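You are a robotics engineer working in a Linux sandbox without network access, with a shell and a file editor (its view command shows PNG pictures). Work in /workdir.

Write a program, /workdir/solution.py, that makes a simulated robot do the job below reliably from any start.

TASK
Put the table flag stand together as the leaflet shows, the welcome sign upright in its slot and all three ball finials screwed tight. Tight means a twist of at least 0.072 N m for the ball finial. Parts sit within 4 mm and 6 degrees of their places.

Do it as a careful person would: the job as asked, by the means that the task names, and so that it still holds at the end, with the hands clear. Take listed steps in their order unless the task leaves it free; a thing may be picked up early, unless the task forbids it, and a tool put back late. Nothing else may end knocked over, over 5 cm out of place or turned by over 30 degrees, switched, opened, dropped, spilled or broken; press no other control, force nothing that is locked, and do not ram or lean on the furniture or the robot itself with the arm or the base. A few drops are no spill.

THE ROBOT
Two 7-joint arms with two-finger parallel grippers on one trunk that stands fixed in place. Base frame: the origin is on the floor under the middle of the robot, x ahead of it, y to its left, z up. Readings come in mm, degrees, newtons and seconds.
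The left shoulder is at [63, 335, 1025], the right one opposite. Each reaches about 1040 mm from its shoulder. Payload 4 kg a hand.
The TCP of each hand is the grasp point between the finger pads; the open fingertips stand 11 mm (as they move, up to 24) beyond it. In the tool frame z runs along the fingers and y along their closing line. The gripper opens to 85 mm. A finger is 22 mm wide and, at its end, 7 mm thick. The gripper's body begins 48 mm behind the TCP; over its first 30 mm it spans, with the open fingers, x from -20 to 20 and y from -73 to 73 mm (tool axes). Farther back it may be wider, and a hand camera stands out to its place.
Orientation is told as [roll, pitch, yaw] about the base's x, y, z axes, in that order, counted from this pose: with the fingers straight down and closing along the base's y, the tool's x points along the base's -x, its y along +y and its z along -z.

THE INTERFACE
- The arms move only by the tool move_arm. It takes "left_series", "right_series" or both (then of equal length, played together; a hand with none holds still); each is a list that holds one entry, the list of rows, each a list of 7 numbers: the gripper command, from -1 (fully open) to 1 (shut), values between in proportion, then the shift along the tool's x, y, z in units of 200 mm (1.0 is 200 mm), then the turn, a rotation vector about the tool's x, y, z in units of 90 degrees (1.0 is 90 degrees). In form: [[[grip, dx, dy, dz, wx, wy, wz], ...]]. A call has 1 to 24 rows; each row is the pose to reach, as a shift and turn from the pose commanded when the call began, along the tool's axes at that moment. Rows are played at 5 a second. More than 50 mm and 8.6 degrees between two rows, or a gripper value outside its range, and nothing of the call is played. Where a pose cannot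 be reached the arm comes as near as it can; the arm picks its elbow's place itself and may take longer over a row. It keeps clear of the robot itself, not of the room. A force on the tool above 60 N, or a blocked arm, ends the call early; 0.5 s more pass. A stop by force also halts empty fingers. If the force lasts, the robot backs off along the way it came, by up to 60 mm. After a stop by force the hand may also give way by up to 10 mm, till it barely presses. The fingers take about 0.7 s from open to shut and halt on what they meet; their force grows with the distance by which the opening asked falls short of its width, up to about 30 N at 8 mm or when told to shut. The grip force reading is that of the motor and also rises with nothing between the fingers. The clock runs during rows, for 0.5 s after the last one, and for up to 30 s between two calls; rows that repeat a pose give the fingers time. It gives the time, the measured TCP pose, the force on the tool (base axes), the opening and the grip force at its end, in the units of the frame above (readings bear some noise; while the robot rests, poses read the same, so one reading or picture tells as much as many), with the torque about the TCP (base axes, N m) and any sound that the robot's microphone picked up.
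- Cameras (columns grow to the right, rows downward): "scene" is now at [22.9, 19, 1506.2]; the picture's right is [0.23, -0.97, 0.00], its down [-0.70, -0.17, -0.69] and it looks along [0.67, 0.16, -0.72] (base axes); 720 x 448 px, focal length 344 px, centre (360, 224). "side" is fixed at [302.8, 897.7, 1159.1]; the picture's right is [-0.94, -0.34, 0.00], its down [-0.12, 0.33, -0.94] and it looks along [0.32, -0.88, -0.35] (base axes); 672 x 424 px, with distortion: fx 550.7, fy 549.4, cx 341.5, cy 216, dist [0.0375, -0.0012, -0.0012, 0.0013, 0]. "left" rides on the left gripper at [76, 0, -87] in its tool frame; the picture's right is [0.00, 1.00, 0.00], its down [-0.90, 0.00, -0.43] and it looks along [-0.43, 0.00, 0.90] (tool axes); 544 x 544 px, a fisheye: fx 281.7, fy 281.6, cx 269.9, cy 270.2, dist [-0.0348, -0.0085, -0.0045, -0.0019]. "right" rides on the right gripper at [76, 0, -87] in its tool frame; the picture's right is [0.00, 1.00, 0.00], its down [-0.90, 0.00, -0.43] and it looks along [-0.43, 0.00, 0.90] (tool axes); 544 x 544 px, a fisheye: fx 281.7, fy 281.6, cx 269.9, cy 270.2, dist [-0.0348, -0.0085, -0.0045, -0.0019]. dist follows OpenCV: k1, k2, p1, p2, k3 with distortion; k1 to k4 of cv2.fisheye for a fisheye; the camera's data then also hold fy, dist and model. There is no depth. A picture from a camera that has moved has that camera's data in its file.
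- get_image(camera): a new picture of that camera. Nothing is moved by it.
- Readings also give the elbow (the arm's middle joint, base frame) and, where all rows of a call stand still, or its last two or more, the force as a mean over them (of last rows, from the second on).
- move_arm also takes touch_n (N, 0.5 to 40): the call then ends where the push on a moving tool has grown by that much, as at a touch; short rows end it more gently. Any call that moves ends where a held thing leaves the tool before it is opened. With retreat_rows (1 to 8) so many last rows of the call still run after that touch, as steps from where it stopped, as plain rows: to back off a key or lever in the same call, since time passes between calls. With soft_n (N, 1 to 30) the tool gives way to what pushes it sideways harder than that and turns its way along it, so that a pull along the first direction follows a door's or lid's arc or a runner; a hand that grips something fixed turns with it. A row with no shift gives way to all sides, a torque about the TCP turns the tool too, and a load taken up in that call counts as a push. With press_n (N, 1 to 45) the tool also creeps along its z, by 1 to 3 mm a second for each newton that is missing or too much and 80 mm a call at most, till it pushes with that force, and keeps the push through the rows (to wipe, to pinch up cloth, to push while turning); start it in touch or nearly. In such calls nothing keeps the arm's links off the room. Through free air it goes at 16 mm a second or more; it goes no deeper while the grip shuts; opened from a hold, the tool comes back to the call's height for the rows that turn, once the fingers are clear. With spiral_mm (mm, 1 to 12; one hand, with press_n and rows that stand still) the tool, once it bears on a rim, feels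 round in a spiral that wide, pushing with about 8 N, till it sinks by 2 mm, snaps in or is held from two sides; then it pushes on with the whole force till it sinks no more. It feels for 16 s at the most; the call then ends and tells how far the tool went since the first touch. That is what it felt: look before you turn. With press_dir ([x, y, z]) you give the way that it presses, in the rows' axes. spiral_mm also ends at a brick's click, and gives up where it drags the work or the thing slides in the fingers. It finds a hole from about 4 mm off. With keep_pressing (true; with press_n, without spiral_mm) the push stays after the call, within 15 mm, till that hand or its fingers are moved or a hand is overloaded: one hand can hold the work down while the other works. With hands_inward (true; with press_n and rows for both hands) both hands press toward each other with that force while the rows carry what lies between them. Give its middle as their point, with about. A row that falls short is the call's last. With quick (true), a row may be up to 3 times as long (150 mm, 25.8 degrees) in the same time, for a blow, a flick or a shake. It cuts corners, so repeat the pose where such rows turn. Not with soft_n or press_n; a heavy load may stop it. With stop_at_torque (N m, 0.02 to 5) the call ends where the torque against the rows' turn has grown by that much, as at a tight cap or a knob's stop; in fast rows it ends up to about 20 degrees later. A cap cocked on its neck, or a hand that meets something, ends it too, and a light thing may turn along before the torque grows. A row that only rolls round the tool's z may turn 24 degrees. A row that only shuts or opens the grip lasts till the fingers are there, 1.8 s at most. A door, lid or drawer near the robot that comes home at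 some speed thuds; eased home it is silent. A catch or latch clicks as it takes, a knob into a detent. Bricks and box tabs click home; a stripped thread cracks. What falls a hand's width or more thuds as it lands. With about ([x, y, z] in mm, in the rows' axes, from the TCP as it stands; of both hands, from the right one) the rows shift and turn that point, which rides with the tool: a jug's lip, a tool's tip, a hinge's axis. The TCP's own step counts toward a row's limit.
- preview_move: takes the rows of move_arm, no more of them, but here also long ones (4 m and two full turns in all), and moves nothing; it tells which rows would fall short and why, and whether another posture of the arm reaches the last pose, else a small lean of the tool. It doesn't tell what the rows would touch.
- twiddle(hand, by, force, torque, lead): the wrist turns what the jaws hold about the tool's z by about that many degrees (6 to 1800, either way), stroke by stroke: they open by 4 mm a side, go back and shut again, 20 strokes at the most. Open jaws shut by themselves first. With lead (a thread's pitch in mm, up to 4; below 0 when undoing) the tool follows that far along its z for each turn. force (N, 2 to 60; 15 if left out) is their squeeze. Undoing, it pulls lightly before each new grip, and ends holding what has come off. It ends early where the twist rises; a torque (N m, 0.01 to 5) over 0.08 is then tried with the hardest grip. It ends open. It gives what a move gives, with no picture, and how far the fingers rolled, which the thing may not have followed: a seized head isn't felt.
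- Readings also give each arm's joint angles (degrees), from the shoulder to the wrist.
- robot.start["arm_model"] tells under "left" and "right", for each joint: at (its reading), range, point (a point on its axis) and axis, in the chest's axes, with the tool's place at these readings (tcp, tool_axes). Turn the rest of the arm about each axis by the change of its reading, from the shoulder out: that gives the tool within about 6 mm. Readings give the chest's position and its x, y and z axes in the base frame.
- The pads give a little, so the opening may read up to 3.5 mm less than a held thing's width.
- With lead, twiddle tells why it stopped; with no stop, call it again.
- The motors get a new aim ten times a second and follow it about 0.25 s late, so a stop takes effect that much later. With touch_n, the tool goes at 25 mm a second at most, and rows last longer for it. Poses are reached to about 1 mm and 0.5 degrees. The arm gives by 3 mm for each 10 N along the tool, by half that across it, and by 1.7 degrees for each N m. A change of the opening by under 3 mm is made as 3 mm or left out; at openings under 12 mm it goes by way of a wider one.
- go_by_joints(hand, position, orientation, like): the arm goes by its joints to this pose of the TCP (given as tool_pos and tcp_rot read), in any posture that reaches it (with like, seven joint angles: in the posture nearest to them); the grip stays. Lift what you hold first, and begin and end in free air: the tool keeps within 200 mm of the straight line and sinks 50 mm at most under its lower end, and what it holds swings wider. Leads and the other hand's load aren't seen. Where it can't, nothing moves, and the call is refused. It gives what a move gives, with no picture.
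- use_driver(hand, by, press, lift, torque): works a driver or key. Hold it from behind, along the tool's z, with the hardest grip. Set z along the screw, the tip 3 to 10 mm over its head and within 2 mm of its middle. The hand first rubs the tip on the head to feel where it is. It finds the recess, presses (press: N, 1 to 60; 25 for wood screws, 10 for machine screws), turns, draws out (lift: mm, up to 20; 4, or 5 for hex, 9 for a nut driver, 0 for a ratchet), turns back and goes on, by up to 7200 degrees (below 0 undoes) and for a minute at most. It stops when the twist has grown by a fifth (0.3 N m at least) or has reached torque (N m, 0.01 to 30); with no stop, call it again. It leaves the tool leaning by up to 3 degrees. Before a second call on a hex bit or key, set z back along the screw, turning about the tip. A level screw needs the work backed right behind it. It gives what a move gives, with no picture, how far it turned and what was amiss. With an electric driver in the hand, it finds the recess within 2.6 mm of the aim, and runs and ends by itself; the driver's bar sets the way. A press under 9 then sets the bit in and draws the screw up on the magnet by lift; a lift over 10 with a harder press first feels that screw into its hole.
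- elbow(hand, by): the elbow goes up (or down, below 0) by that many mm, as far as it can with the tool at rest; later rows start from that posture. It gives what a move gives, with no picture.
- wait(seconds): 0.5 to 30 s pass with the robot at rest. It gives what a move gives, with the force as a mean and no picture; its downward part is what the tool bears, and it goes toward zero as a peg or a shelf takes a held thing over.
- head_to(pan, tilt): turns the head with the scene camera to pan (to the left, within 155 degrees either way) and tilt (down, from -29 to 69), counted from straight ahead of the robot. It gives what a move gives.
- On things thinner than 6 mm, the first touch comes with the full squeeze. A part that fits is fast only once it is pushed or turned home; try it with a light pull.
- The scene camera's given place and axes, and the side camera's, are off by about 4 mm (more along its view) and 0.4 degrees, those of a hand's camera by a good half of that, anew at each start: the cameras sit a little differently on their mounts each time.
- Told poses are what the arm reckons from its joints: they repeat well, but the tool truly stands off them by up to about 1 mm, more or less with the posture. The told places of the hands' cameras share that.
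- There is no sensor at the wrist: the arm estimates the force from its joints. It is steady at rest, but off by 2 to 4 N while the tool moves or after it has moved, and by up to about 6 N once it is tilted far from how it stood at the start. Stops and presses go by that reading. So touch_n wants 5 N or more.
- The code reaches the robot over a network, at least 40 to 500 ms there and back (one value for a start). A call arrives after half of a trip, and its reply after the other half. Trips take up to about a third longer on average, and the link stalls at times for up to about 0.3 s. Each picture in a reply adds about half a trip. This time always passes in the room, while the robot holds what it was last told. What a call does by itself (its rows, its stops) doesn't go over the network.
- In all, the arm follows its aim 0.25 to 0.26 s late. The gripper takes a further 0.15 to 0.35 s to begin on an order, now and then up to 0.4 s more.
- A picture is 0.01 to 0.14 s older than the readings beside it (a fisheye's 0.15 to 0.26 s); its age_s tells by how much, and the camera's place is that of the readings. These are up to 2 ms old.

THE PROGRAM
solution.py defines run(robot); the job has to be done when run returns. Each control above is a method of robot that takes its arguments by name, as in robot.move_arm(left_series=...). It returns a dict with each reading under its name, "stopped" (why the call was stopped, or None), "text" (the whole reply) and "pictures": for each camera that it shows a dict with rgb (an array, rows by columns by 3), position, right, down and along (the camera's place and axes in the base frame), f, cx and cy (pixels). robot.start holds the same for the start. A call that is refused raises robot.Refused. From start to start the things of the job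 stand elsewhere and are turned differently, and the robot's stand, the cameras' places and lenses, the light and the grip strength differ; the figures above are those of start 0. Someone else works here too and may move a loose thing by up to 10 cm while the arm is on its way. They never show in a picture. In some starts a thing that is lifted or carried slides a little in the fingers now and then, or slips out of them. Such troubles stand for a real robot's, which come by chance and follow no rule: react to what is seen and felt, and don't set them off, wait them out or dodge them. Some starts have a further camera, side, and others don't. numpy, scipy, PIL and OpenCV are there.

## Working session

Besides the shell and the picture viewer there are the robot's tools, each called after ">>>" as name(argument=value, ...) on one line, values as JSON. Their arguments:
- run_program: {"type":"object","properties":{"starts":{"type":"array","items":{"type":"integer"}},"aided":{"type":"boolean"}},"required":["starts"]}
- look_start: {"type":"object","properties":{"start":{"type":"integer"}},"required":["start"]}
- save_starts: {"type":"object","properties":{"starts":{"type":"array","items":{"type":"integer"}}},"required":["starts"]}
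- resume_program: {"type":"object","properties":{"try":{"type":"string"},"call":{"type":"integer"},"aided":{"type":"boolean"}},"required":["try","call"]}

Start 0 reads:
clock: 0.0
left_tool_pos: [509.8, 405.1, 1048.7]
left_tcp_rot: [0.0, 0.0, 0.0]
left_wrist_force: [0.0, 0.0, 0.0]
left_torque: [0.0, 0.0, 0.0]
left_opening: 85.1
left_finger_force: 0.1
left_joint angles: [30.9, 30.5, 67.8, 82.2, -28.1, 85.8, -144.0]
left_elbow: [253.0, 226.0, 1383.9]
right_tool_pos: [455.1, -66.7, 1076.7]
right_tcp_rot: [0.0, 0.0, 0.0]
right_wrist_force: [0.0, 0.0, 0.0]
right_torque: [0.0, 0.0, 0.0]
right_opening: 85.1
right_finger_force: 0.0
right_joint angles: [24.1, 23.5, -15.1, 71.9, 6.0, 85.3, 141.5]
right_elbow: [213.9, -267.0, 1411.0]
chest position: [-0.0, -0.0, 1025.0]
chest axes: [[1.0, 0.0, 0.0], [0.0, 1.0, 0.0], [0.0, 0.0, 1.0]]
head pan, tilt: [13.5, 46.3]
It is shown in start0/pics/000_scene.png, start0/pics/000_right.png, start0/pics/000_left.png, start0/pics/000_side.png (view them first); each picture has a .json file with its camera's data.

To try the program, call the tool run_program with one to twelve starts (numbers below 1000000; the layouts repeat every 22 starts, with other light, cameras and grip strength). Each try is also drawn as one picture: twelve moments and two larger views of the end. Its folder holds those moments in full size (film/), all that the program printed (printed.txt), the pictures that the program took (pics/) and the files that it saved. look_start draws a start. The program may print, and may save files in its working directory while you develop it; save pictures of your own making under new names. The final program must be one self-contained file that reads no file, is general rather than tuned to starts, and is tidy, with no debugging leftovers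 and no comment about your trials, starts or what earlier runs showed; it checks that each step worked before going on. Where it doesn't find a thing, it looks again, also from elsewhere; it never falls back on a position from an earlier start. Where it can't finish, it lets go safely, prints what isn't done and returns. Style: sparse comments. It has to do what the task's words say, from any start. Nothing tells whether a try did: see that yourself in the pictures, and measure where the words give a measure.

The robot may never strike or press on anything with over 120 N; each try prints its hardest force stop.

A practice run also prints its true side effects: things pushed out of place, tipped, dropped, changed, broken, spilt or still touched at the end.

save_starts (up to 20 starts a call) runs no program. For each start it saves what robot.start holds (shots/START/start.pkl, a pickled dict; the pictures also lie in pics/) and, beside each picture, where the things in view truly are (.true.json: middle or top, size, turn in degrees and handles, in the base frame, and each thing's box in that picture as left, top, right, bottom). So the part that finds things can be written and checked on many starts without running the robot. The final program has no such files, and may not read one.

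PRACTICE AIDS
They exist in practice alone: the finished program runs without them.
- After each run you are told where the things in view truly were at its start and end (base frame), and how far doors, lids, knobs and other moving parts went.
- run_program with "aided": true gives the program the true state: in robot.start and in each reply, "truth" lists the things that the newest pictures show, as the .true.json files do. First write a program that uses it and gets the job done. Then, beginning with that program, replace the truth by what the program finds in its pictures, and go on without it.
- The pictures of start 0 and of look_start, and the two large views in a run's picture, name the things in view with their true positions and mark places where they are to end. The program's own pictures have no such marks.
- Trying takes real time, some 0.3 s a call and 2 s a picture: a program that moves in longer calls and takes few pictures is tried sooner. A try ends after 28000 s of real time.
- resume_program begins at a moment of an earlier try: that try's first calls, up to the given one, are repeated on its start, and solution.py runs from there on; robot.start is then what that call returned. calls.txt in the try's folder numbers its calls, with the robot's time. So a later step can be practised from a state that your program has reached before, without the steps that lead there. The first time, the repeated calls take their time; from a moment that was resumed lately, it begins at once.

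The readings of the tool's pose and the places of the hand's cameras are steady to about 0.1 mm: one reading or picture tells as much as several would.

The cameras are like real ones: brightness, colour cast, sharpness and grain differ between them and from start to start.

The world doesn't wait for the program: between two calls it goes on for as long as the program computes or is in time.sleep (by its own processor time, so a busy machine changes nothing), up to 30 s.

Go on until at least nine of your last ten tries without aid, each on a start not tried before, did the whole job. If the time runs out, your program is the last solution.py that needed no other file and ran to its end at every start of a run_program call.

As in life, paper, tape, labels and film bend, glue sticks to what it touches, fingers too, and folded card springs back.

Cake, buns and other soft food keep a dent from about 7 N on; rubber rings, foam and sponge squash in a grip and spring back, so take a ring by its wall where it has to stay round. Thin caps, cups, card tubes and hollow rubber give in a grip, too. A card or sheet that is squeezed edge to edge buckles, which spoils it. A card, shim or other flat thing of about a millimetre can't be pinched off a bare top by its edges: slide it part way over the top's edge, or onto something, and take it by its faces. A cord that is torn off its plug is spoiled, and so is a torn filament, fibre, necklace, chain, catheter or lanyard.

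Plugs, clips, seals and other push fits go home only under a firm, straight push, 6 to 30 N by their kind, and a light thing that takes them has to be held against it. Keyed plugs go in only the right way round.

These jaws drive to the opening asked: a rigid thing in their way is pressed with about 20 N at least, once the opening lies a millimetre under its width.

```bash
cd /workdir; ls -laR . | head -60; cat start0/pics/*.json; nproc; free -g; python3 -V; pip list 2>/dev/null
```

```text
.:
total 16
drwxr-xr-x  4 agent agent 4096 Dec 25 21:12 .
drwxr-xr-x 22 root  root  4096 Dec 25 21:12 ..
drwxr-xr-x  2 agent agent 4096 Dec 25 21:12 pics
drwxr-xr-x  3 agent agent 4096 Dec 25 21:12 start0

./pics:
total 8
drwxr-xr-x 2 agent agent 4096 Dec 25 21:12 .
drwxr-xr-x 4 agent agent 4096 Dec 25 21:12 ..

./start0:
total 12
drwxr-xr-x 3 agent agent 4096 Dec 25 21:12 .
drwxr-xr-x 4 agent agent 4096 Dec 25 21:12 ..
drwxr-xr-x 2 agent agent 4096 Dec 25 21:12 pics

./start0/pics:
total 1732
drwxr-xr-x 2 agent agent   4096 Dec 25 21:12 .
drwxr-xr-x 3 agent agent   4096 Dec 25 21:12 ..
-rw-r--r-- 1 agent agent    269 Jan  1  1970 000_left.json
-rw-r--r-- 1 agent agent 406713 Jan  1  1970 000_left.png
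-rw-r--r-- 1 agent agent    272 Jan  1  1970 000_right.json
-rw-r--r-- 1 agent agent 442878 Jan  1  1970 000_right.png
-rw-r--r-- 1 agent agent    194 Jan  1  1970 000_scene.json
-rw-r--r-- 1 agent agent 509405 Jan  1  1970 000_scene.png
-rw-r--r-- 1 agent agent    276 Jan  1  1970 000_side.json
-rw-r--r-- 1 agent agent 379464 Jan  1  1970 000_side.png
{"position": [434.5, 404.9, 1136.7], "right": [-0.0, 1.0, 0.0011], "down": [0.9026, -0.0005, 0.4305], "along": [0.4305, 0.001, -0.9026], "f": 281.7, "cx": 269.9, "cy": 270.2, "fy": 281.6, "dist": [-0.0348, -0.0085, -0.0045, -0.0019], "model": "fisheye", "age_s": 0.232}{"position": [379.7, -66.2, 1163.8], "right": [0.0009, 1.0, 0.0017], "down": [0.9028, -0.0016, 0.4302], "along": [0.4302, 0.0011, -0.9028], "f": 281.7, "cx": 269.9, "cy": 270.2, "fy": 281.6, "dist": [-0.0348, -0.0085, -0.0045, -0.0019], "model": "fisheye", "age_s": 0.244}{"position": [22.9, 19.0, 1506.2], "right": [0.2333, -0.9724, 0.0], "down": [-0.7027, -0.1686, -0.6912], "along": [0.6721, 0.1613, -0.7227], "f": 343.8, "cx": 360.0, "cy": 224.0, "age_s": 0.034}{"position": [302.8, 897.7, 1159.1], "right": [-0.9415, -0.3369, 0.0], "down": [-0.1183, 0.3305, -0.9363], "along": [0.3155, -0.8816, -0.3511], "f": 550.7, "cx": 341.5, "cy": 216.0, "fy": 549.4, "dist": [0.0375, -0.0012, -0.0012, 0.0013, 0], "model": "radial", "age_s": 0.034}2
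               total        used        free      shared  buff/cache   available
Mem:               3           0           3           0           0           3
Swap:              0           0           0
Python 3.13.15
```

View /workdir/start0/pics/000_scene.png

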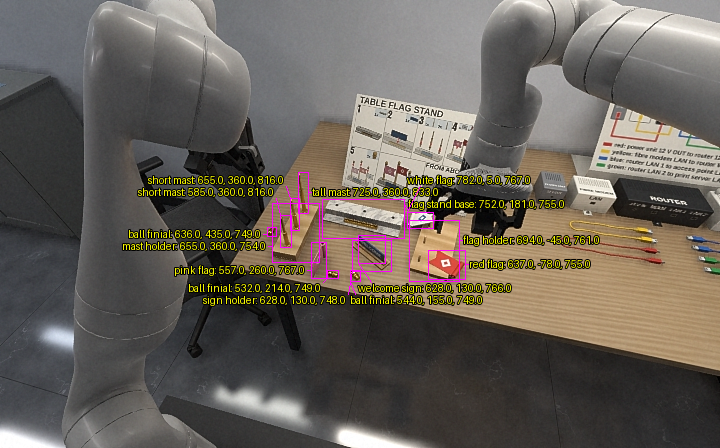

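View /workdir/start0/pics/000_right.png

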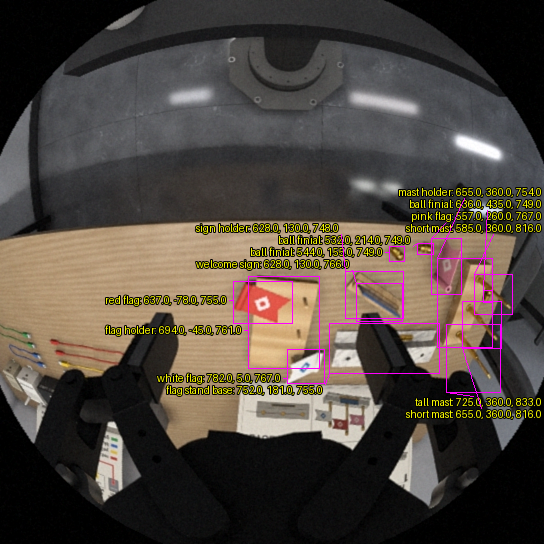

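View /workdir/start0/pics/000_left.png

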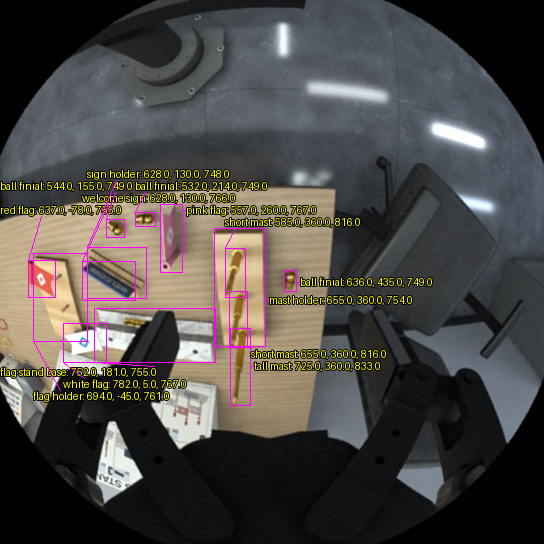

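View /workdir/start0/pics/000_side.png

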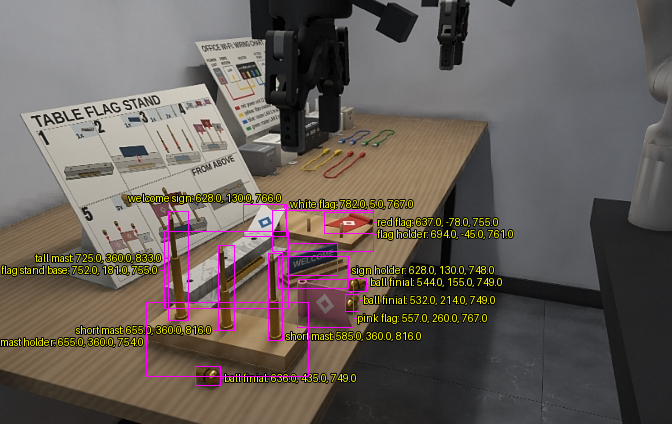

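>>> save_starts(starts=[0,1,2,3,4,5,6,7,8,9,10,11,12,13,14,15,16,17,18,19])

```text
shots/0: start.pkl, pics/000_scene.true.json, pics/000_right.true.json, pics/000_left.true.json, pics/000_side.true.json
shots/1: start.pkl, pics/000_scene.true.json, pics/000_right.true.json, pics/000_left.true.json, pics/000_side.true.json
shots/2: start.pkl, pics/000_scene.true.json, pics/000_right.true.json, pics/000_left.true.json, pics/000_side.true.json
shots/3: start.pkl, pics/000_scene.true.json, pics/000_right.true.json, pics/000_left.true.json, pics/000_side.true.json
shots/4: start.pkl, pics/000_scene.true.json, pics/000_right.true.json, pics/000_left.true.json, pics/000_side.true.json
shots/5: start.pkl, pics/000_scene.true.json, pics/000_right.true.json, pics/000_left.true.json, pics/000_side.true.json
shots/6: start.pkl, pics/000_scene.true.json, pics/000_right.true.json, pics/000_left.true.json, pics/000_side.true.json
shots/7: start.pkl, pics/000_scene.true.json, pics/000_right.true.json, pics/000_left.true.json, pics/000_side.true.json
shots/8: start.pkl, pics/000_scene.true.json, pics/000_right.true.json, pics/000_left.true.json, pics/000_side.true.json
shots/9: start.pkl, pics/000_scene.true.json, pics/000_right.true.json, pics/000_left.true.json, pics/000_side.true.json
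shots/10: start.pkl, pics/000_scene.true.json, pics/000_right.true.json, pics/000_left.true.json, pics/000_side.true.json
shots/11: start.pkl, pics/000_scene.true.json, pics/000_right.true.json, pics/000_left.true.json, pics/000_side.true.json
shots/12: start.pkl, pics/000_scene.true.json, pics/000_right.true.json, pics/000_left.true.json, pics/000_side.true.json
shots/13: start.pkl, pics/000_scene.true.json, pics/000_right.true.json, pics/000_left.true.json, pics/000_side.true.json
shots/14: start.pkl, pics/000_scene.true.json, pics/000_right.true.json, pics/000_left.true.json, pics/000_side.true.json
shots/15: start.pkl, pics/000_scene.true.json, pics/000_right.true.json, pics/000_left.true.json, pics/000_side.true.json
shots/16: start.pkl, pics/000_scene.true.json, pics/000_right.true.json, pics/000_left.true.json, pics/000_side.true.json
shots/17: start.pkl, pics/000_scene.true.json, pics/000_right.true.json, pics/000_left.true.json, pics/000_side.true.json
shots/18: start.pkl, pics/000_scene.true.json, pics/000_right.true.json, pics/000_left.true.json, pics/000_side.true.json
shots/19: start.pkl, pics/000_scene.true.json, pics/000_right.true.json, pics/000_left.true.json, pics/000_side.true.json
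```

```bash
cd /workdir; ls -R shots/0; cat shots/0/pics/000_scene.true.json; python3 -c "
import pickle
d=pickle.load(open('shots/0/start.pkl','rb'))
for k,v in d.items():
    if k=='pictures':
        for c,p in v.items(): print(c,{a:(b if a!='rgb' else b.shape) for a,b in p.items()})
    else: print(k,repr(v))
"; python3 -c "
import numpy,scipy,cv2,PIL;print(numpy.__version__,scipy.__version__,cv2.__version__,PIL.__version__)"; python3 -c "import matplotlib"; python3 -c "import torch"; which gcc
```

```text
shots/0:
pics
start.pkl

shots/0/pics:
000_left.json
000_left.png
000_left.true.json
000_right.json
000_right.png
000_right.true.json
000_scene.json
000_scene.png
000_scene.true.json
000_side.json
000_side.png
000_side.true.json
{"time_s": 0.0, "things": [{"name": "flag stand base", "centre": [752.0, 181.0, 755.0], "size": [240.0, 75.0, 30.0], "yaw": -94.0, "tilt": 0, "foot_top_z": [740.0, 770.0], "box": [322, 199, 404, 238]}, {"name": "short mast", "centre": [585.0, 360.0, 816.0], "size": [18.0, 18.0, 137.0], "yaw": 0.0, "tilt": 0, "foot_top_z": [747.0, 884.0], "box": [280, 215, 291, 247]}, {"name": "pink flag", "centre": [557.0, 260.0, 767.0], "size": [85.0, 14.0, 55.0], "yaw": 175.0, "tilt": 0, "foot_top_z": [740.0, 795.0], "box": [311, 242, 326, 278]}, {"name": "tall mast", "centre": [725.0, 360.0, 833.0], "size": [18.0, 18.0, 172.0], "yaw": 0.0, "tilt": 0, "foot_top_z": [747.0, 919.0], "box": [298, 172, 308, 213]}, {"name": "red flag", "centre": [637.0, -78.0, 755.0], "size": [85.0, 14.0, 55.0], "yaw": 66.0, "tilt": 90, "foot_top_z": [748.0, 762.0], "box": [428, 250, 465, 279]}, {"name": "short mast", "centre": [655.0, 360.0, 816.0], "size": [18.0, 18.0, 137.0], "yaw": 0.0, "tilt": 0, "foot_top_z": [747.0, 884.0], "box": [290, 198, 299, 230]}, {"name": "white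 flag", "centre": [782.0, 5.0, 767.0], "size": [85.0, 14.0, 55.0], "yaw": -96.0, "tilt": 90, "foot_top_z": [737.0, 796.0], "box": [407, 212, 433, 228]}, {"name": "welcome sign", "centre": [628.0, 130.0, 766.0], "size": [100.0, 4.0, 36.0], "yaw": -122.0, "tilt": 0, "foot_top_z": [748.0, 784.0], "box": [358, 235, 385, 263]}, {"name": "ball finial", "centre": [532.0, 214.0, 749.0], "size": [18.0, 18.0, 30.0], "yaw": -94.0, "tilt": 88, "foot_top_z": [739.0, 758.0], "box": [327, 270, 338, 278]}, {"name": "ball finial", "centre": [636.0, 435.0, 749.0], "size": [18.0, 18.0, 30.0], "yaw": -5.0, "tilt": 88, "foot_top_z": [739.0, 758.0], "box": [267, 227, 276, 236]}, {"name": "ball finial", "centre": [544.0, 155.0, 749.0], "size": [18.0, 18.0, 30.0], "yaw": -127.0, "tilt": 88, "foot_top_z": [739.0, 758.0], "box": [350, 270, 360, 281]}, {"name": "mast holder", "centre": [655.0, 360.0, 754.0], "size": [70.0, 200.0, 28.0], "yaw": -90.0, "tilt": 0, "foot_top_z": [740.0, 768.0], "box": [272, 203, 319, 262]}, {"name": "flag holder", "centre": [694.0, -45.0, 761.0], "size": [105.0, 200.0, 42.0], "yaw": -96.0, "tilt": 0, "foot_top_z": [740.0, 782.0], "box": [409, 220, 459, 281]}, {"name": "sign holder", "centre": [628.0, 130.0, 748.0], "size": [120.0, 36.0, 16.0], "yaw": -122.0, "tilt": 0, "foot_top_z": [740.0, 756.0], "box": [352, 240, 391, 271]}]}stopped None
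text 'clock: 0.0\nleft_tool_pos: [509.8, 405.1, 1048.7]\nleft_tcp_rot: [0.0, 0.0, 0.0]\nleft_wrist_force: [0.0, 0.0, 0.0]\nleft_torque: [0.0, 0.0, 0.0]\nleft_opening: 85.1\nleft_finger_force: 0.1\nleft_joint angles: [30.9, 30.5, 67.8, 82.2, -28.1, 85.8, -144.0]\nleft_elbow: [253.0, 226.0, 1383.9]\nright_tool_pos: [455.1, -66.7, 1076.7]\nright_tcp_rot: [0.0, 0.0, 0.0]\nright_wrist_force: [0.0, 0.0, 0.0]\nright_torque: [0.0, 0.0, 0.0]\nright_opening: 85.1\nright_finger_force: 0.0\nright_joint angles: [24.1, 23.5, -15.1, 71.9, 6.0, 85.3, 141.5]\nright_elbow: [213.9, -267.0, 1411.0]\nchest position: [-0.0, -0.0, 1025.0]\nchest axes: [[1.0, 0.0, 0.0], [0.0, 1.0, 0.0], [0.0, 0.0, 1.0]]\nhead pan, tilt: [13.5, 46.3]'
clock 0.0
left_tool_pos [509.8, 405.1, 1048.7]
left_tcp_rot [0.0, 0.0, 0.0]
left_wrist_force [0.0, 0.0, 0.0]
left_torque [0.0, 0.0, 0.0]
left_opening 85.1
left_finger_force 0.1
left_joint angles [30.9, 30.5, 67.8, 82.2, -28.1, 85.8, -144.0]
left_elbow [253.0, 226.0, 1383.9]
right_tool_pos [455.1, -66.7, 1076.7]
right_tcp_rot [0.0, 0.0, 0.0]
right_wrist_force [0.0, 0.0, 0.0]
right_torque [0.0, 0.0, 0.0]
right_opening 85.1
right_finger_force 0.0
right_joint angles [24.1, 23.5, -15.1, 71.9, 6.0, 85.3, 141.5]
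right_elbow [213.9, -267.0, 1411.0]
chest position [-0.0, -0.0, 1025.0]
chest axes [[1.0, 0.0, 0.0], [0.0, 1.0, 0.0], [0.0, 0.0, 1.0]]
head pan, tilt [13.5, 46.3]
scene {'position': array([  22.9,   19. , 1506.2]), 'right': array([ 0.2333, -0.9724,  0.    ]), 'down': array([-0.7027, -0.1686, -0.6912]), 'along': array([ 0.6721,  0.1613, -0.7227]), 'f': 343.8, 'cx': 360.0, 'cy': 224.0, 'age_s': 0.034, 'rgb': (448, 720, 3)}
right {'position': array([ 379.7,  -66.2, 1163.8]), 'right': array([9.0e-04, 1.0e+00, 1.7e-03]), 'down': array([ 0.9028, -0.0016,  0.4302]), 'along': array([ 0.4302,  0.0011, -0.9028]), 'f': 281.7, 'cx': 269.9, 'cy': 270.2, 'fy': 281.6, 'dist': array([-0.0348, -0.0085, -0.0045, -0.0019]), 'model': 'fisheye', 'age_s': 0.244, 'rgb': (544, 544, 3)}
left {'position': array([ 434.5,  404.9, 1136.7]), 'right': array([-0.    ,  1.    ,  0.0011]), 'down': array([ 9.026e-01, -5.000e-04,  4.305e-01]), 'along': array([ 0.4305,  0.001 , -0.9026]), 'f': 281.7, 'cx': 269.9, 'cy': 270.2, 'fy': 281.6, 'dist': array([-0.0348, -0.0085, -0.0045, -0.0019]), 'model': 'fisheye', 'age_s': 0.232, 'rgb': (544, 544, 3)}
side {'position': array([ 302.8,  897.7, 1159.1]), 'right': array([-0.9415, -0.3369,  0.    ]), 'down': array([-0.1183,  0.3305, -0.9363]), 'along': array([ 0.3155, -0.8816, -0.3511]), 'f': 550.7, 'cx': 341.5, 'cy': 216.0, 'fy': 549.4, 'dist': array([ 0.0375, -0.0012, -0.0012,  0.0013,  0.    ]), 'model': 'radial', 'age_s': 0.034, 'rgb': (424, 672, 3)}
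arm_model {'left': {'at': [30.87, 30.54, 67.78, 82.18, -28.13, 85.78, -144.01], 'range': [[-175.0, 175.0], [-126.0, 126.0], [-175.0, 175.0], [2.0, 145.0], [-175.0, 175.0], [-117.0, 117.0], [-175.0, 175.0]], 'point': [[60.0, 330.0, -128.4], [62.8, 334.6, 0.0], [157.8, 285.2, 181.2], [252.7, 225.7, 359.4], [424.0, 343.2, 341.1], [509.5, 405.1, 333.4], [509.7, 405.1, 165.9]], 'axis': [[0.0, 0.0, -1.0], [0.5131, 0.8583, 0.0], [0.4361, -0.2607, 0.8613], [-0.4903, 0.7338, 0.4704], [0.8069, 0.5861, -0.0733], [-0.5877, 0.8091, 0.0002], [0.0001, 0.0004, -1.0]], 'slides': [False, False, False, False, False, False, False], 'tcp': [509.7, 405.1, 23.9], 'tool_axes': [[-1.0, -0.0001, -0.0001], [-0.0001, 1.0, 0.0004], [0.0001, 0.0004, -1.0]]}, 'right': {'at': [24.07, 23.53, -15.14, 71.94, 5.97, 85.28, 141.48], 'range': [[-175.0, 175.0], [-126.0, 126.0], [-175.0, 175.0], [2.0, 145.0], [-175.0, 175.0], [-117.0, 117.0], [-175.0, 175.0]], 'point': [[60.0, -330.0, -128.4], [62.2, -334.9, 0.0], [141.5, -306.5, 192.9], [214.3, -267.2, 386.4], [372.9, -132.9, 370.0], [455.5, -67.1, 361.3], [455.3, -66.8, 193.8]], 'axis': [[0.0, 0.0, 1.0], [-0.4078, 0.913, 0.0], [-0.3645, -0.1628, -0.9168], [-0.6123, 0.7837, 0.1043], [-0.78, -0.6204, 0.0821], [-0.6224, 0.7827, 0.0006], [0.0002, -0.0006, 1.0]], 'slides': [False, False, False, False, False, False, False], 'tcp': [455.3, -66.8, 51.8], 'tool_axes': [[-1.0, 0.0005, 0.0002], [0.0005, 1.0, 0.0006], [-0.0002, 0.0006, -1.0]]}}
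2.3.5 1.16.1 4.12.0 12.3.0Traceback (most recent call last):
  File "<string>", line 1, in <module>
    import matplotlib
ModuleNotFoundError: No module named 'matplotlib'
Traceback (most recent call last):
  File "<string>", line 1, in <module>
    import torch
ModuleNotFoundError: No module named 'torch'
which: no gcc in (/usr/local/sbin:/usr/local/bin:/usr/sbin:/usr/bin:/sbin:/bin)
```

>>> save_starts(starts=[20,21,22,23,24,25])

```text
shots/20: start.pkl, pics/000_scene.true.json, pics/000_right.true.json, pics/000_left.true.json, pics/000_side.true.json
shots/21: start.pkl, pics/000_scene.true.json, pics/000_right.true.json, pics/000_left.true.json, pics/000_side.true.json
shots/22: start.pkl, pics/000_scene.true.json, pics/000_right.true.json, pics/000_left.true.json, pics/000_side.true.json
shots/23: start.pkl, pics/000_scene.true.json, pics/000_right.true.json, pics/000_left.true.json, pics/000_side.true.json
shots/24: start.pkl, pics/000_scene.true.json, pics/000_right.true.json, pics/000_left.true.json, pics/000_side.true.json
shots/25: start.pkl, pics/000_scene.true.json, pics/000_right.true.json, pics/000_left.true.json, pics/000_side.true.json
```

```bash
cd /workdir; cat > summ.py <<'E'
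import json,glob,pickle
for s in range(26):
    th={}
    for f in glob.glob(f'shots/{s}/pics/*.true.json'):
        for t in json.load(open(f))['things']:
            th[(t['name'],tuple(t['centre']))]=t
    d=pickle.load(open(f'shots/{s}/start.pkl','rb'))
    print('==',s,list(d['pictures']),d['left_tool_pos'],d['right_tool_pos'],d['head pan, tilt'],d['chest position'], d['left_tcp_rot'], d['right_tcp_rot'])
    for k in sorted(th):
        t=th[k];print('   ',t['name'],[int(x) for x in t['centre']],[int(x) for x in t['size']],t['yaw'],t['tilt'],t['foot_top_z'])
E
python3 summ.py | head -230
```

```text
== 0 ['scene', 'right', 'left', 'side'] [509.8, 405.1, 1048.7] [455.1, -66.7, 1076.7] [13.5, 46.3] [-0.0, -0.0, 1025.0] [0.0, 0.0, 0.0] [0.0, 0.0, 0.0]
    ball finial [532, 214, 749] [18, 18, 30] -94.0 88 [739.0, 758.0]
    ball finial [544, 155, 749] [18, 18, 30] -127.0 88 [739.0, 758.0]
    ball finial [636, 435, 749] [18, 18, 30] -5.0 88 [739.0, 758.0]
    flag holder [694, -45, 761] [105, 200, 42] -96.0 0 [740.0, 782.0]
    flag stand base [752, 181, 755] [240, 75, 30] -94.0 0 [740.0, 770.0]
    mast holder [655, 360, 754] [70, 200, 28] -90.0 0 [740.0, 768.0]
    pink flag [557, 260, 767] [85, 14, 55] 175.0 0 [740.0, 795.0]
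    red flag [637, -78, 755] [85, 14, 55] 66.0 90 [748.0, 762.0]
    short mast [585, 360, 816] [18, 18, 137] 0.0 0 [747.0, 884.0]
    short mast [655, 360, 816] [18, 18, 137] 0.0 0 [747.0, 884.0]
    sign holder [628, 130, 748] [120, 36, 16] -122.0 0 [740.0, 756.0]
    tall mast [725, 360, 833] [18, 18, 172] 0.0 0 [747.0, 919.0]
    welcome sign [628, 130, 766] [100, 4, 36] -122.0 0 [748.0, 784.0]
    white flag [782, 5, 767] [85, 14, 55] -96.0 90 [737.0, 796.0]
== 1 ['scene', 'right', 'left', 'side'] [400.7, 656.8, 1019.5] [491.5, -231.8, 985.9] [-2.4, 39.1] [-0.0, -0.1, 1024.8] [0.0, 0.0, -0.1] [0.0, 0.0, 0.0]
    ball finial [576, 132, 749] [18, 18, 30] -37.0 88 [739.0, 758.0]
    ball finial [641, 203, 749] [18, 18, 30] 46.0 88 [739.0, 758.0]
    ball finial [654, -40, 749] [18, 18, 30] 133.0 88 [738.0, 759.0]
    flag holder [754, -187, 761] [105, 200, 42] -99.0 0 [740.0, 782.0]
    flag stand base [738, 81, 755] [240, 75, 30] -94.0 0 [740.0, 770.0]
    pink flag [713, -205, 781] [85, 14, 55] 168.0 0 [754.0, 809.0]
    red flag [635, -247, 767] [85, 14, 55] -160.0 0 [740.0, 795.0]
    short mast [641, 335, 816] [18, 18, 137] -23.0 0 [747.0, 884.0]
    short mast [705, 308, 816] [18, 18, 137] -23.0 0 [747.0, 884.0]
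    sign holder [630, 100, 748] [120, 36, 16] -90.0 0 [740.0, 756.0]
    tall mast [770, 281, 833] [18, 18, 172] -23.0 0 [747.0, 919.0]
    welcome sign [630, 100, 766] [100, 4, 36] -90.0 0 [748.0, 784.0]
    white flag [584, -15, 767] [85, 14, 55] 155.0 0 [740.0, 795.0]
== 2 ['scene', 'right', 'left', 'side'] [506.8, 195.9, 1034.2] [519.2, -160.5, 1031.7] [5.6, 49.1] [-0.1, -0.0, 1024.9] [0.0, 0.0, 0.0] [0.1, -0.1, 0.0]
    ball finial [533, 108, 749] [18, 18, 30] 148.0 88 [738.0, 759.0]
    ball finial [674, 249, 749] [18, 18, 30] 93.0 88 [739.0, 758.0]
    ball finial [810, -78, 749] [18, 18, 30] 57.0 88 [739.0, 758.0]
    flag holder [655, -113, 761] [105, 200, 42] -90.0 0 [740.0, 782.0]
    flag stand base [742, 93, 755] [240, 75, 30] -82.0 0 [740.0, 770.0]
    mast holder [621, 339, 754] [70, 200, 28] -90.0 0 [740.0, 768.0]
    pink flag [734, -124, 781] [85, 14, 55] -19.0 0 [754.0, 809.0]
    red flag [659, 25, 767] [85, 14, 55] 94.0 0 [740.0, 795.0]
    short mast [551, 339, 816] [18, 18, 137] 0.0 0 [747.0, 884.0]
    short mast [621, 339, 816] [18, 18, 137] 0.0 0 [747.0, 884.0]
    sign holder [617, 114, 748] [120, 36, 16] -83.0 0 [740.0, 756.0]
    tall mast [691, 338, 833] [18, 18, 172] 0.0 0 [747.0, 919.0]
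    welcome sign [617, 114, 766] [100, 4, 36] -83.0 0 [748.0, 784.0]
    white flag [606, -198, 767] [85, 14, 55] 4.0 0 [740.0, 795.0]
== 3 ['scene', 'right', 'left', 'side'] [284.7, 596.9, 1072.5] [523.6, -143.9, 988.1] [-5.4, 51.7] [0.2, -0.2, 1024.7] [0.0, 0.0, -0.1] [0.0, 0.0, 0.1]
    ball finial [553, 47, 749] [18, 18, 30] -53.0 88 [739.0, 758.0]
    ball finial [627, 251, 749] [18, 18, 30] 50.0 88 [739.0, 758.0]
    ball finial [723, 241, 749] [18, 18, 30] -98.0 88 [739.0, 758.0]
    flag holder [641, -127, 761] [105, 200, 42] -90.0 0 [740.0, 782.0]
    flag stand base [737, 83, 755] [240, 75, 30] -96.0 0 [740.0, 770.0]
    pink flag [530, 190, 767] [85, 14, 55] 142.0 0 [740.0, 795.0]
    red flag [638, -129, 781] [85, 14, 55] -95.0 0 [754.0, 809.0]
    short mast [620, 363, 816] [18, 18, 137] -10.0 0 [747.0, 884.0]
    short mast [689, 350, 816] [18, 18, 137] -10.0 0 [747.0, 884.0]
    sign holder [612, 131, 748] [120, 36, 16] -98.0 0 [740.0, 756.0]
    tall mast [758, 338, 833] [18, 18, 172] -10.0 0 [747.0, 919.0]
    welcome sign [612, 131, 766] [100, 4, 36] -98.0 0 [748.0, 784.0]
    white flag [595, -35, 767] [85, 14, 55] -20.0 0 [740.0, 795.0]
== 4 ['scene', 'right', 'left', 'side'] [473.0, 267.3, 1016.8] [439.8, -133.6, 1052.0] [7.8, 49.0] [-0.0, -0.0, 1024.7] [0.0, 0.0, 0.0] [0.0, 0.0, 0.0]
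    ball finial [541, 248, 749] [18, 18, 30] -159.0 88 [739.0, 758.0]
    ball finial [630, -6, 749] [18, 18, 30] -6.0 88 [739.0, 758.0]
    ball finial [739, 262, 749] [18, 18, 30] -140.0 88 [739.0, 758.0]
    flag holder [639, -138, 761] [105, 200, 42] -83.0 0 [740.0, 782.0]
    flag stand base [739, 78, 755] [240, 75, 30] -94.0 0 [740.0, 770.0]
    mast holder [644, 355, 754] [70, 200, 28] -105.0 0 [740.0, 768.0]
    pink flag [544, -4, 767] [85, 14, 55] -7.0 0 [740.0, 795.0]
    red flag [537, 179, 767] [85, 14, 55] 11.0 0 [740.0, 795.0]
    short mast [576, 373, 816] [18, 18, 137] -15.0 0 [747.0, 884.0]
    short mast [644, 355, 816] [18, 18, 137] -15.0 0 [747.0, 884.0]
    sign holder [652, 144, 748] [120, 36, 16] -94.0 0 [740.0, 756.0]
    tall mast [711, 337, 833] [18, 18, 172] -15.0 0 [747.0, 919.0]
    welcome sign [652, 144, 766] [100, 4, 36] -94.0 0 [748.0, 784.0]
    white flag [779, -168, 744] [85, 14, 55] -77.0 90 [734.0, 755.0]
== 5 ['scene', 'right', 'left', 'side'] [490.1, 326.4, 984.9] [517.8, -166.4, 995.9] [25.8, 39.1] [-0.0, -0.1, 1024.8] [-0.1, 0.0, 0.1] [0.0, 0.0, 0.0]
    ball finial [531, 102, 749] [18, 18, 30] -94.0 88 [739.0, 758.0]
    ball finial [562, 0, 749] [18, 18, 30] -95.0 88 [739.0, 758.0]
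    ball finial [590, 214, 749] [18, 18, 30] -85.0 88 [738.0, 759.0]
    flag holder [668, -104, 761] [105, 200, 42] -96.0 0 [740.0, 782.0]
    flag stand base [714, 102, 755] [240, 75, 30] -89.0 0 [740.0, 770.0]
    mast holder [628, 328, 754] [70, 200, 28] -93.0 0 [740.0, 768.0]
    pink flag [661, -138, 781] [85, 14, 55] -96.0 0 [754.0, 809.0]
    red flag [788, 88, 767] [85, 14, 55] 92.0 0 [740.0, 795.0]
    short mast [558, 332, 816] [18, 18, 137] -3.0 0 [747.0, 884.0]
    short mast [628, 328, 816] [18, 18, 137] -3.0 0 [747.0, 884.0]
    sign holder [635, 118, 748] [120, 36, 16] -88.0 0 [740.0, 756.0]
    tall mast [698, 325, 833] [18, 18, 172] -3.0 0 [747.0, 919.0]
    welcome sign [635, 118, 766] [100, 4, 36] -88.0 0 [748.0, 784.0]
    white flag [602, 133, 767] [85, 14, 55] -71.0 0 [740.0, 795.0]
== 6 ['scene', 'right', 'left', 'side'] [492.3, 229.9, 1005.6] [507.1, -194.6, 1004.8] [13.1, 49.0] [0.1, 0.1, 1024.7] [0.0, -0.1, 0.1] [0.0, 0.0, 0.0]
    ball finial [534, -92, 749] [18, 18, 30] -56.0 88 [739.0, 758.0]
    ball finial [562, 190, 749] [18, 18, 30] 4.0 88 [739.0, 758.0]
    ball finial [792, 240, 749] [18, 18, 30] 56.0 88 [739.0, 758.0]
    flag holder [732, -169, 761] [105, 200, 42] -102.0 0 [740.0, 782.0]
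    flag stand base [718, 127, 755] [240, 75, 30] -90.0 0 [740.0, 770.0]
    mast holder [620, 323, 754] [70, 200, 28] -94.0 0 [740.0, 768.0]
    pink flag [600, -134, 744] [85, 14, 55] -105.0 90 [734.0, 755.0]
    red flag [697, -47, 767] [85, 14, 55] 178.0 0 [740.0, 795.0]
    short mast [550, 327, 816] [18, 18, 137] -4.0 0 [747.0, 884.0]
    short mast [620, 323, 816] [18, 18, 137] -4.0 0 [747.0, 884.0]
    sign holder [639, 94, 748] [120, 36, 16] -90.0 0 [740.0, 756.0]
    tall mast [690, 318, 833] [18, 18, 172] -4.0 0 [747.0, 919.0]
    welcome sign [639, 94, 766] [100, 4, 36] -90.0 0 [748.0, 784.0]
    white flag [756, -152, 781] [85, 14, 55] 9.0 0 [754.0, 809.0]
== 7 ['scene', 'right', 'left', 'side'] [516.0, 355.9, 988.0] [453.9, -73.9, 1039.7] [8.9, 46.5] [-0.1, -0.1, 1024.8] [0.0, 0.0, 0.0] [0.0, 0.1, 0.0]
    ball finial [536, 170, 749] [18, 18, 30] -175.0 88 [739.0, 758.0]
    ball finial [551, 306, 749] [18, 18, 30] -10.0 88 [739.0, 758.0]
    ball finial [625, 312, 749] [18, 18, 30] 105.0 88 [739.0, 758.0]
    flag holder [735, -127, 761] [105, 200, 42] -92.0 0 [740.0, 782.0]
    flag stand base [712, 164, 755] [240, 75, 30] -95.0 0 [740.0, 770.0]
    mast holder [742, 411, 754] [70, 200, 28] -90.0 0 [740.0, 768.0]
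    pink flag [803, 28, 767] [85, 14, 55] -73.0 0 [740.0, 795.0]
    red flag [642, -217, 767] [85, 14, 55] -60.0 0 [740.0, 795.0]
    short mast [672, 410, 816] [18, 18, 137] 0.0 0 [747.0, 884.0]
    short mast [742, 411, 816] [18, 18, 137] 0.0 0 [747.0, 884.0]
    sign holder [592, 196, 748] [120, 36, 16] -87.0 0 [740.0, 756.0]
    tall mast [812, 411, 833] [18, 18, 172] 0.0 0 [747.0, 919.0]
    welcome sign [592, 196, 766] [100, 4, 36] -87.0 0 [748.0, 784.0]
    white flag [561, 7, 767] [85, 14, 55] -6.0 0 [740.0, 795.0]
== 8 ['scene', 'right', 'left', 'side'] [474.9, 264.4, 1045.8] [423.1, -180.5, 1094.2] [2.6, 49.3] [-0.0, -0.2, 1024.7] [0.1, 0.0, 0.0] [0.1, -0.1, -0.1]
    ball finial [547, 135, 749] [18, 18, 30] -27.0 88 [739.0, 758.0]
    ball finial [634, 122, 749] [18, 18, 30] 13.0 88 [739.0, 758.0]
    ball finial [728, 331, 749] [18, 18, 30] 72.0 88 [739.0, 758.0]
    flag holder [690, -212, 761] [105, 200, 42] -95.0 0 [740.0, 782.0]
    flag stand base [753, 43, 755] [240, 75, 30] -101.0 0 [740.0, 770.0]
    mast holder [622, 233, 754] [70, 200, 28] -88.0 0 [740.0, 768.0]
    pink flag [562, -248, 767] [85, 14, 55] -120.0 0 [740.0, 795.0]
    red flag [592, -119, 775] [85, 14, 55] -68.0 12 [739.0, 811.0]
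    short mast [552, 230, 816] [18, 18, 137] 2.0 0 [747.0, 884.0]
    short mast [622, 233, 816] [18, 18, 137] 2.0 0 [747.0, 884.0]
    sign holder [645, 15, 748] [120, 36, 16] -96.0 0 [740.0, 756.0]
    tall mast [692, 236, 833] [18, 18, 172] 2.0 0 [747.0, 919.0]
    welcome sign [645, 15, 766] [100, 4, 36] -96.0 0 [748.0, 784.0]
    white flag [548, 44, 767] [85, 14, 55] -136.0 0 [740.0, 795.0]
== 9 ['scene', 'right', 'left', 'side'] [498.1, 350.2, 1072.5] [517.0, -166.8, 988.2] [10.8, 47.9] [-0.0, -0.1, 1024.9] [0.0, 0.0, -0.1] [0.0, 0.0, 0.0]
    ball finial [520, 187, 749] [18, 18, 30] -72.0 88 [739.0, 758.0]
    ball finial [544, 374, 749] [18, 18, 30] 14.0 88 [739.0, 758.0]
    ball finial [569, 220, 749] [18, 18, 30] -126.0 88 [739.0, 758.0]
    flag holder [698, -136, 761] [105, 200, 42] -102.0 0 [740.0, 782.0]
    flag stand base [726, 119, 755] [240, 75, 30] -90.0 0 [740.0, 770.0]
    mast holder [616, 299, 754] [70, 200, 28] -92.0 0 [740.0, 768.0]
    pink flag [669, 102, 755] [85, 14, 55] 104.0 66 [734.0, 775.0]
    red flag [642, -165, 781] [85, 14, 55] -90.0 0 [754.0, 809.0]
    short mast [546, 301, 816] [18, 18, 137] -2.0 0 [747.0, 884.0]
    short mast [616, 299, 816] [18, 18, 137] -2.0 0 [747.0, 884.0]
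    sign holder [615, 107, 748] [120, 36, 16] -78.0 0 [740.0, 756.0]
    tall mast [686, 297, 833] [18, 18, 172] -2.0 0 [747.0, 919.0]
    welcome sign [615, 107, 766] [100, 4, 36] -78.0 0 [748.0, 784.0]
    white flag [593, -15, 767] [85, 14, 55] -173.0 0 [740.0, 795.0]
== 10 ['scene', 'right', 'left', 'side'] [393.8, 665.2, 1016.6] [507.0, -196.3, 1023.9] [2.2, 47.0] [-0.1, 0.0, 1024.9] [0.0, 0.0, 0.0] [0.0, 0.0, 0.0]
    ball finial [593, 111, 749] [18, 18, 30] 166.0 88 [738.0, 759.0]
    ball finial [779, -31, 749] [18, 18, 30] 178.0 88 [739.0, 758.0]
    ball finial [816, 184, 749] [18, 18, 30] -20.0 88 [739.0, 758.0]
    flag holder [662, -152, 761] [105, 200, 42] -95.0 0 [740.0, 782.0]
    flag stand base [737, 129, 755] [240, 75, 30] 90.0 0 [740.0, 770.0]
    pink flag [783, -214, 767] [85, 14, 55] 42.0 0 [740.0, 795.0]
    red flag [644, -167, 781] [85, 14, 55] 34.0 0 [754.0, 809.0]
    short mast [596, 306, 816] [18, 18, 137] 13.0 0 [747.0, 884.0]
    short mast [664, 322, 816] [18, 18, 137] 13.0 0 [747.0, 884.0]
    sign holder [637, 5, 748] [120, 36, 16] -92.0 0 [740.0, 756.0]
    tall mast [732, 338, 833] [18, 18, 172] 13.0 0 [747.0, 919.0]
    welcome sign [637, 5, 766] [100, 4, 36] -92.0 0 [748.0, 784.0]
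    white flag [639, 194, 767] [85, 14, 55] 8.0 0 [740.0, 795.0]
== 11 ['scene', 'right', 'left', 'side'] [488.5, 238.5, 1068.9] [441.6, -128.9, 1083.8] [10.5, 48.5] [0.3, 0.1, 1024.8] [0.0, 0.0, 0.0] [-0.1, 0.1, 0.0]
    ball finial [575, 166, 749] [18, 18, 30] -9.0 88 [739.0, 758.0]
    ball finial [631, 164, 749] [18, 18, 30] 167.0 88 [739.0, 758.0]
    ball finial [773, 256, 749] [18, 18, 30] -7.0 88 [739.0, 758.0]
    flag holder [627, -98, 761] [105, 200, 42] -92.0 0 [740.0, 782.0]
    flag stand base [749, 96, 755] [240, 75, 30] -85.0 0 [740.0, 770.0]
    mast holder [688, 356, 754] [70, 200, 28] -101.0 0 [740.0, 768.0]
    pink flag [693, -205, 767] [85, 14, 55] -36.0 0 [740.0, 795.0]
    red flag [528, -35, 767] [85, 14, 55] -178.0 0 [740.0, 795.0]
    short mast [620, 369, 816] [18, 18, 137] -11.0 0 [747.0, 884.0]
    short mast [688, 356, 816] [18, 18, 137] -11.0 0 [747.0, 884.0]
    sign holder [614, 57, 748] [120, 36, 16] -106.0 0 [740.0, 756.0]
    tall mast [757, 343, 833] [18, 18, 172] -11.0 0 [747.0, 919.0]
    welcome sign [614, 57, 766] [100, 4, 36] -106.0 0 [748.0, 784.0]
    white flag [777, -139, 744] [85, 14, 55] 15.0 90 [734.0, 755.0]
== 12 ['scene', 'right', 'left', 'side'] [329.1, 552.9, 1094.3] [418.2, -192.0, 1079.0] [-0.5, 48.2] [-0.1, -0.1, 1024.9] [0.0, 0.0, 0.0] [0.0, 0.0, 0.0]
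    ball finial [550, 240, 749] [18, 18, 30] 43.0 88 [739.0, 758.0]
    ball finial [594, 116, 749] [18, 18, 30] 62.0 88 [739.0, 758.0]
    ball finial [817, 109, 749] [18, 18, 30] -84.0 88 [739.0, 758.0]
    flag holder [669, -206, 761] [105, 200, 42] -87.0 0 [740.0, 782.0]
    flag stand base [706, -6, 755] [240, 75, 30] 89.0 0 [740.0, 770.0]
    pink flag [716, -293, 767] [85, 14, 55] 3.0 0 [740.0, 795.0]
    red flag [591, -127, 744] [85, 14, 55] 9.0 90 [734.0, 755.0]
    short mast [634, 201, 816] [18, 18, 137] 29.0 0 [747.0, 884.0]
    short mast [695, 235, 816] [18, 18, 137] 29.0 0 [747.0, 884.0]
    sign holder [590, -32, 748] [120, 36, 16] -102.0 0 [740.0, 756.0]
    tall mast [756, 269, 833] [18, 18, 172] 29.0 0 [747.0, 919.0]
    welcome sign [590, -32, 766] [100, 4, 36] -102.0 0 [748.0, 784.0]
    white flag [756, -215, 781] [85, 14, 55] 0.0 0 [754.0, 809.0]
== 13 ['scene', 'right', 'left', 'side'] [424.6, 176.1, 1081.8] [497.2, -219.1, 1005.5] [-0.4, 47.9] [0.0, -0.1, 1024.7] [0.0, 0.1, -0.1] [0.0, 0.0, 0.0]
    ball finial [525, 171, 749] [18, 18, 30] 35.0 88 [739.0, 758.0]
    ball finial [528, -25, 749] [18, 18, 30] 48.0 88 [739.0, 758.0]
    ball finial [670, -132, 749] [18, 18, 30] 15.0 88 [739.0, 758.0]
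    flag holder [649, -242, 761] [105, 200, 42] -87.0 0 [740.0, 782.0]
    flag stand base [738, 30, 755] [240, 75, 30] 107.0 0 [740.0, 770.0]
    mast holder [677, 225, 754] [70, 200, 28] -89.0 0 [740.0, 768.0]
    pink flag [775, -249, 767] [85, 14, 55] -93.0 0 [740.0, 795.0]
    red flag [540, -258, 767] [85, 14, 55] -84.0 0 [740.0, 795.0]
    short mast [607, 224, 816] [18, 18, 137] 1.0 0 [747.0, 884.0]
    short mast [677, 225, 816] [18, 18, 137] 1.0 0 [747.0, 884.0]
    sign holder [591, 33, 748] [120, 36, 16] -77.0 0 [740.0, 756.0]
    tall mast [747, 226, 833] [18, 18, 172] 1.0 0 [747.0, 919.0]
    welcome sign [591, 33, 766] [100, 4, 36] -77.0 0 [748.0, 784.0]
    white flag [529, -100, 767] [85, 14, 55] -39.0 0 [740.0, 795.0]
== 14 ['scene', 'right', 'left', 'side'] [489.0, 237.0, 1071.5] [514.9, -173.5, 1029.9] [6.5, 48.2] [-0.1, 0.0, 1024.8] [0.0, 0.0, 0.0] [0.0, 0.1, 0.0]
    ball finial [573, 166, 749] [18, 18, 30] 106.0 88 [739.0, 758.0]
    ball finial [619, 158, 749] [18, 18, 30] 127.0 88 [739.0, 758.0]
    ball finial [782, 29, 749] [18, 18, 30] -67.0 88 [739.0, 758.0]
    flag holder [701, -176, 761] [105, 200, 42] -89.0 0 [740.0, 782.0]
    flag stand base [708, 44, 755] [240, 75, 30] -91.0 0 [740.0, 770.0]
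    mast holder [664, 270, 754] [70, 200, 28] -96.0 0 [740.0, 768.0]
    pink flag [570, -130, 767] [85, 14, 55] -58.0 0 [740.0, 795.0]
    red flag [604, -211, 781] [85, 14, 55] 168.0 0 [754.0, 809.0]
    short mast [594, 278, 816] [18, 18, 137] -6.0 0 [747.0, 884.0]
    short mast [664, 270, 816] [18, 18, 137] -6.0 0 [747.0, 884.0]
    sign holder [593, 60, 748] [120, 36, 16] -92.0 0 [740.0, 756.0]
    tall mast [733, 263, 833] [18, 18, 172] -6.0 0 [747.0, 919.0]
    welcome sign [593, 60, 766] [100, 4, 36] -92.0 0 [748.0, 784.0]
    white flag [788, -187, 781] [85, 14, 55] -29.0 0 [754.0, 809.0]
== 15 ['scene', 'right', 'left', 'side'] [289.7, 590.9, 1066.7] [446.6, -109.7, 1091.8] [17.2, 50.1] [-0.0, -0.0, 1024.6] [0.0, 0.0, 0.0] [0.0, 0.0, 0.0]
    ball finial [508, 17, 749] [18, 18, 30] 74.0 88 [739.0, 758.0]
    ball finial [539, 291, 749] [18, 18, 30] -123.0 88 [739.0, 758.0]
    ball finial [589, 354, 749] [18, 18, 30] 16.0 88 [739.0, 758.0]
    flag holder [659, -93, 761] [105, 200, 42] -76.0 0 [740.0, 782.0]
    flag stand base [745, 138, 755] [240, 75, 30] -84.0 0 [740.0, 770.0]
    pink flag [776, -30, 753] [85, 14, 55] 140.0 90 [739.0, 767.0]
    red flag [570, -20, 744] [85, 14, 55] -148.0 90 [734.0, 755.0]
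    short mast [670, 412, 816] [18, 18, 137] 1.0 0 [747.0, 884.0]Exception ignored on flushing sys.stdout:
BrokenPipeError: [Errno 32] Broken pipe
```

```bash
cd /workdir; python3 -c "
from PIL import Image
ims=[Image.open(f'shots/{s}/pics/000_scene.png').crop((180,70,560,330)).resize((570,390),Image.LANCZOS) for s in range(24)]
for k in range(2):
    o=Image.new('RGB',(570*3,390*4))
    for i in range(12): o.paste(ims[k*12+i],(570*(i%3),390*(i//3)))
    o.save(f'/tmp/m{k}.png')
Image.open('shots/0/pics/000_side.png').crop((0,70,400,400)).resize((1600,1320),Image.LANCZOS).save('/tmp/a.png')
"
```

```text
(no output)
```

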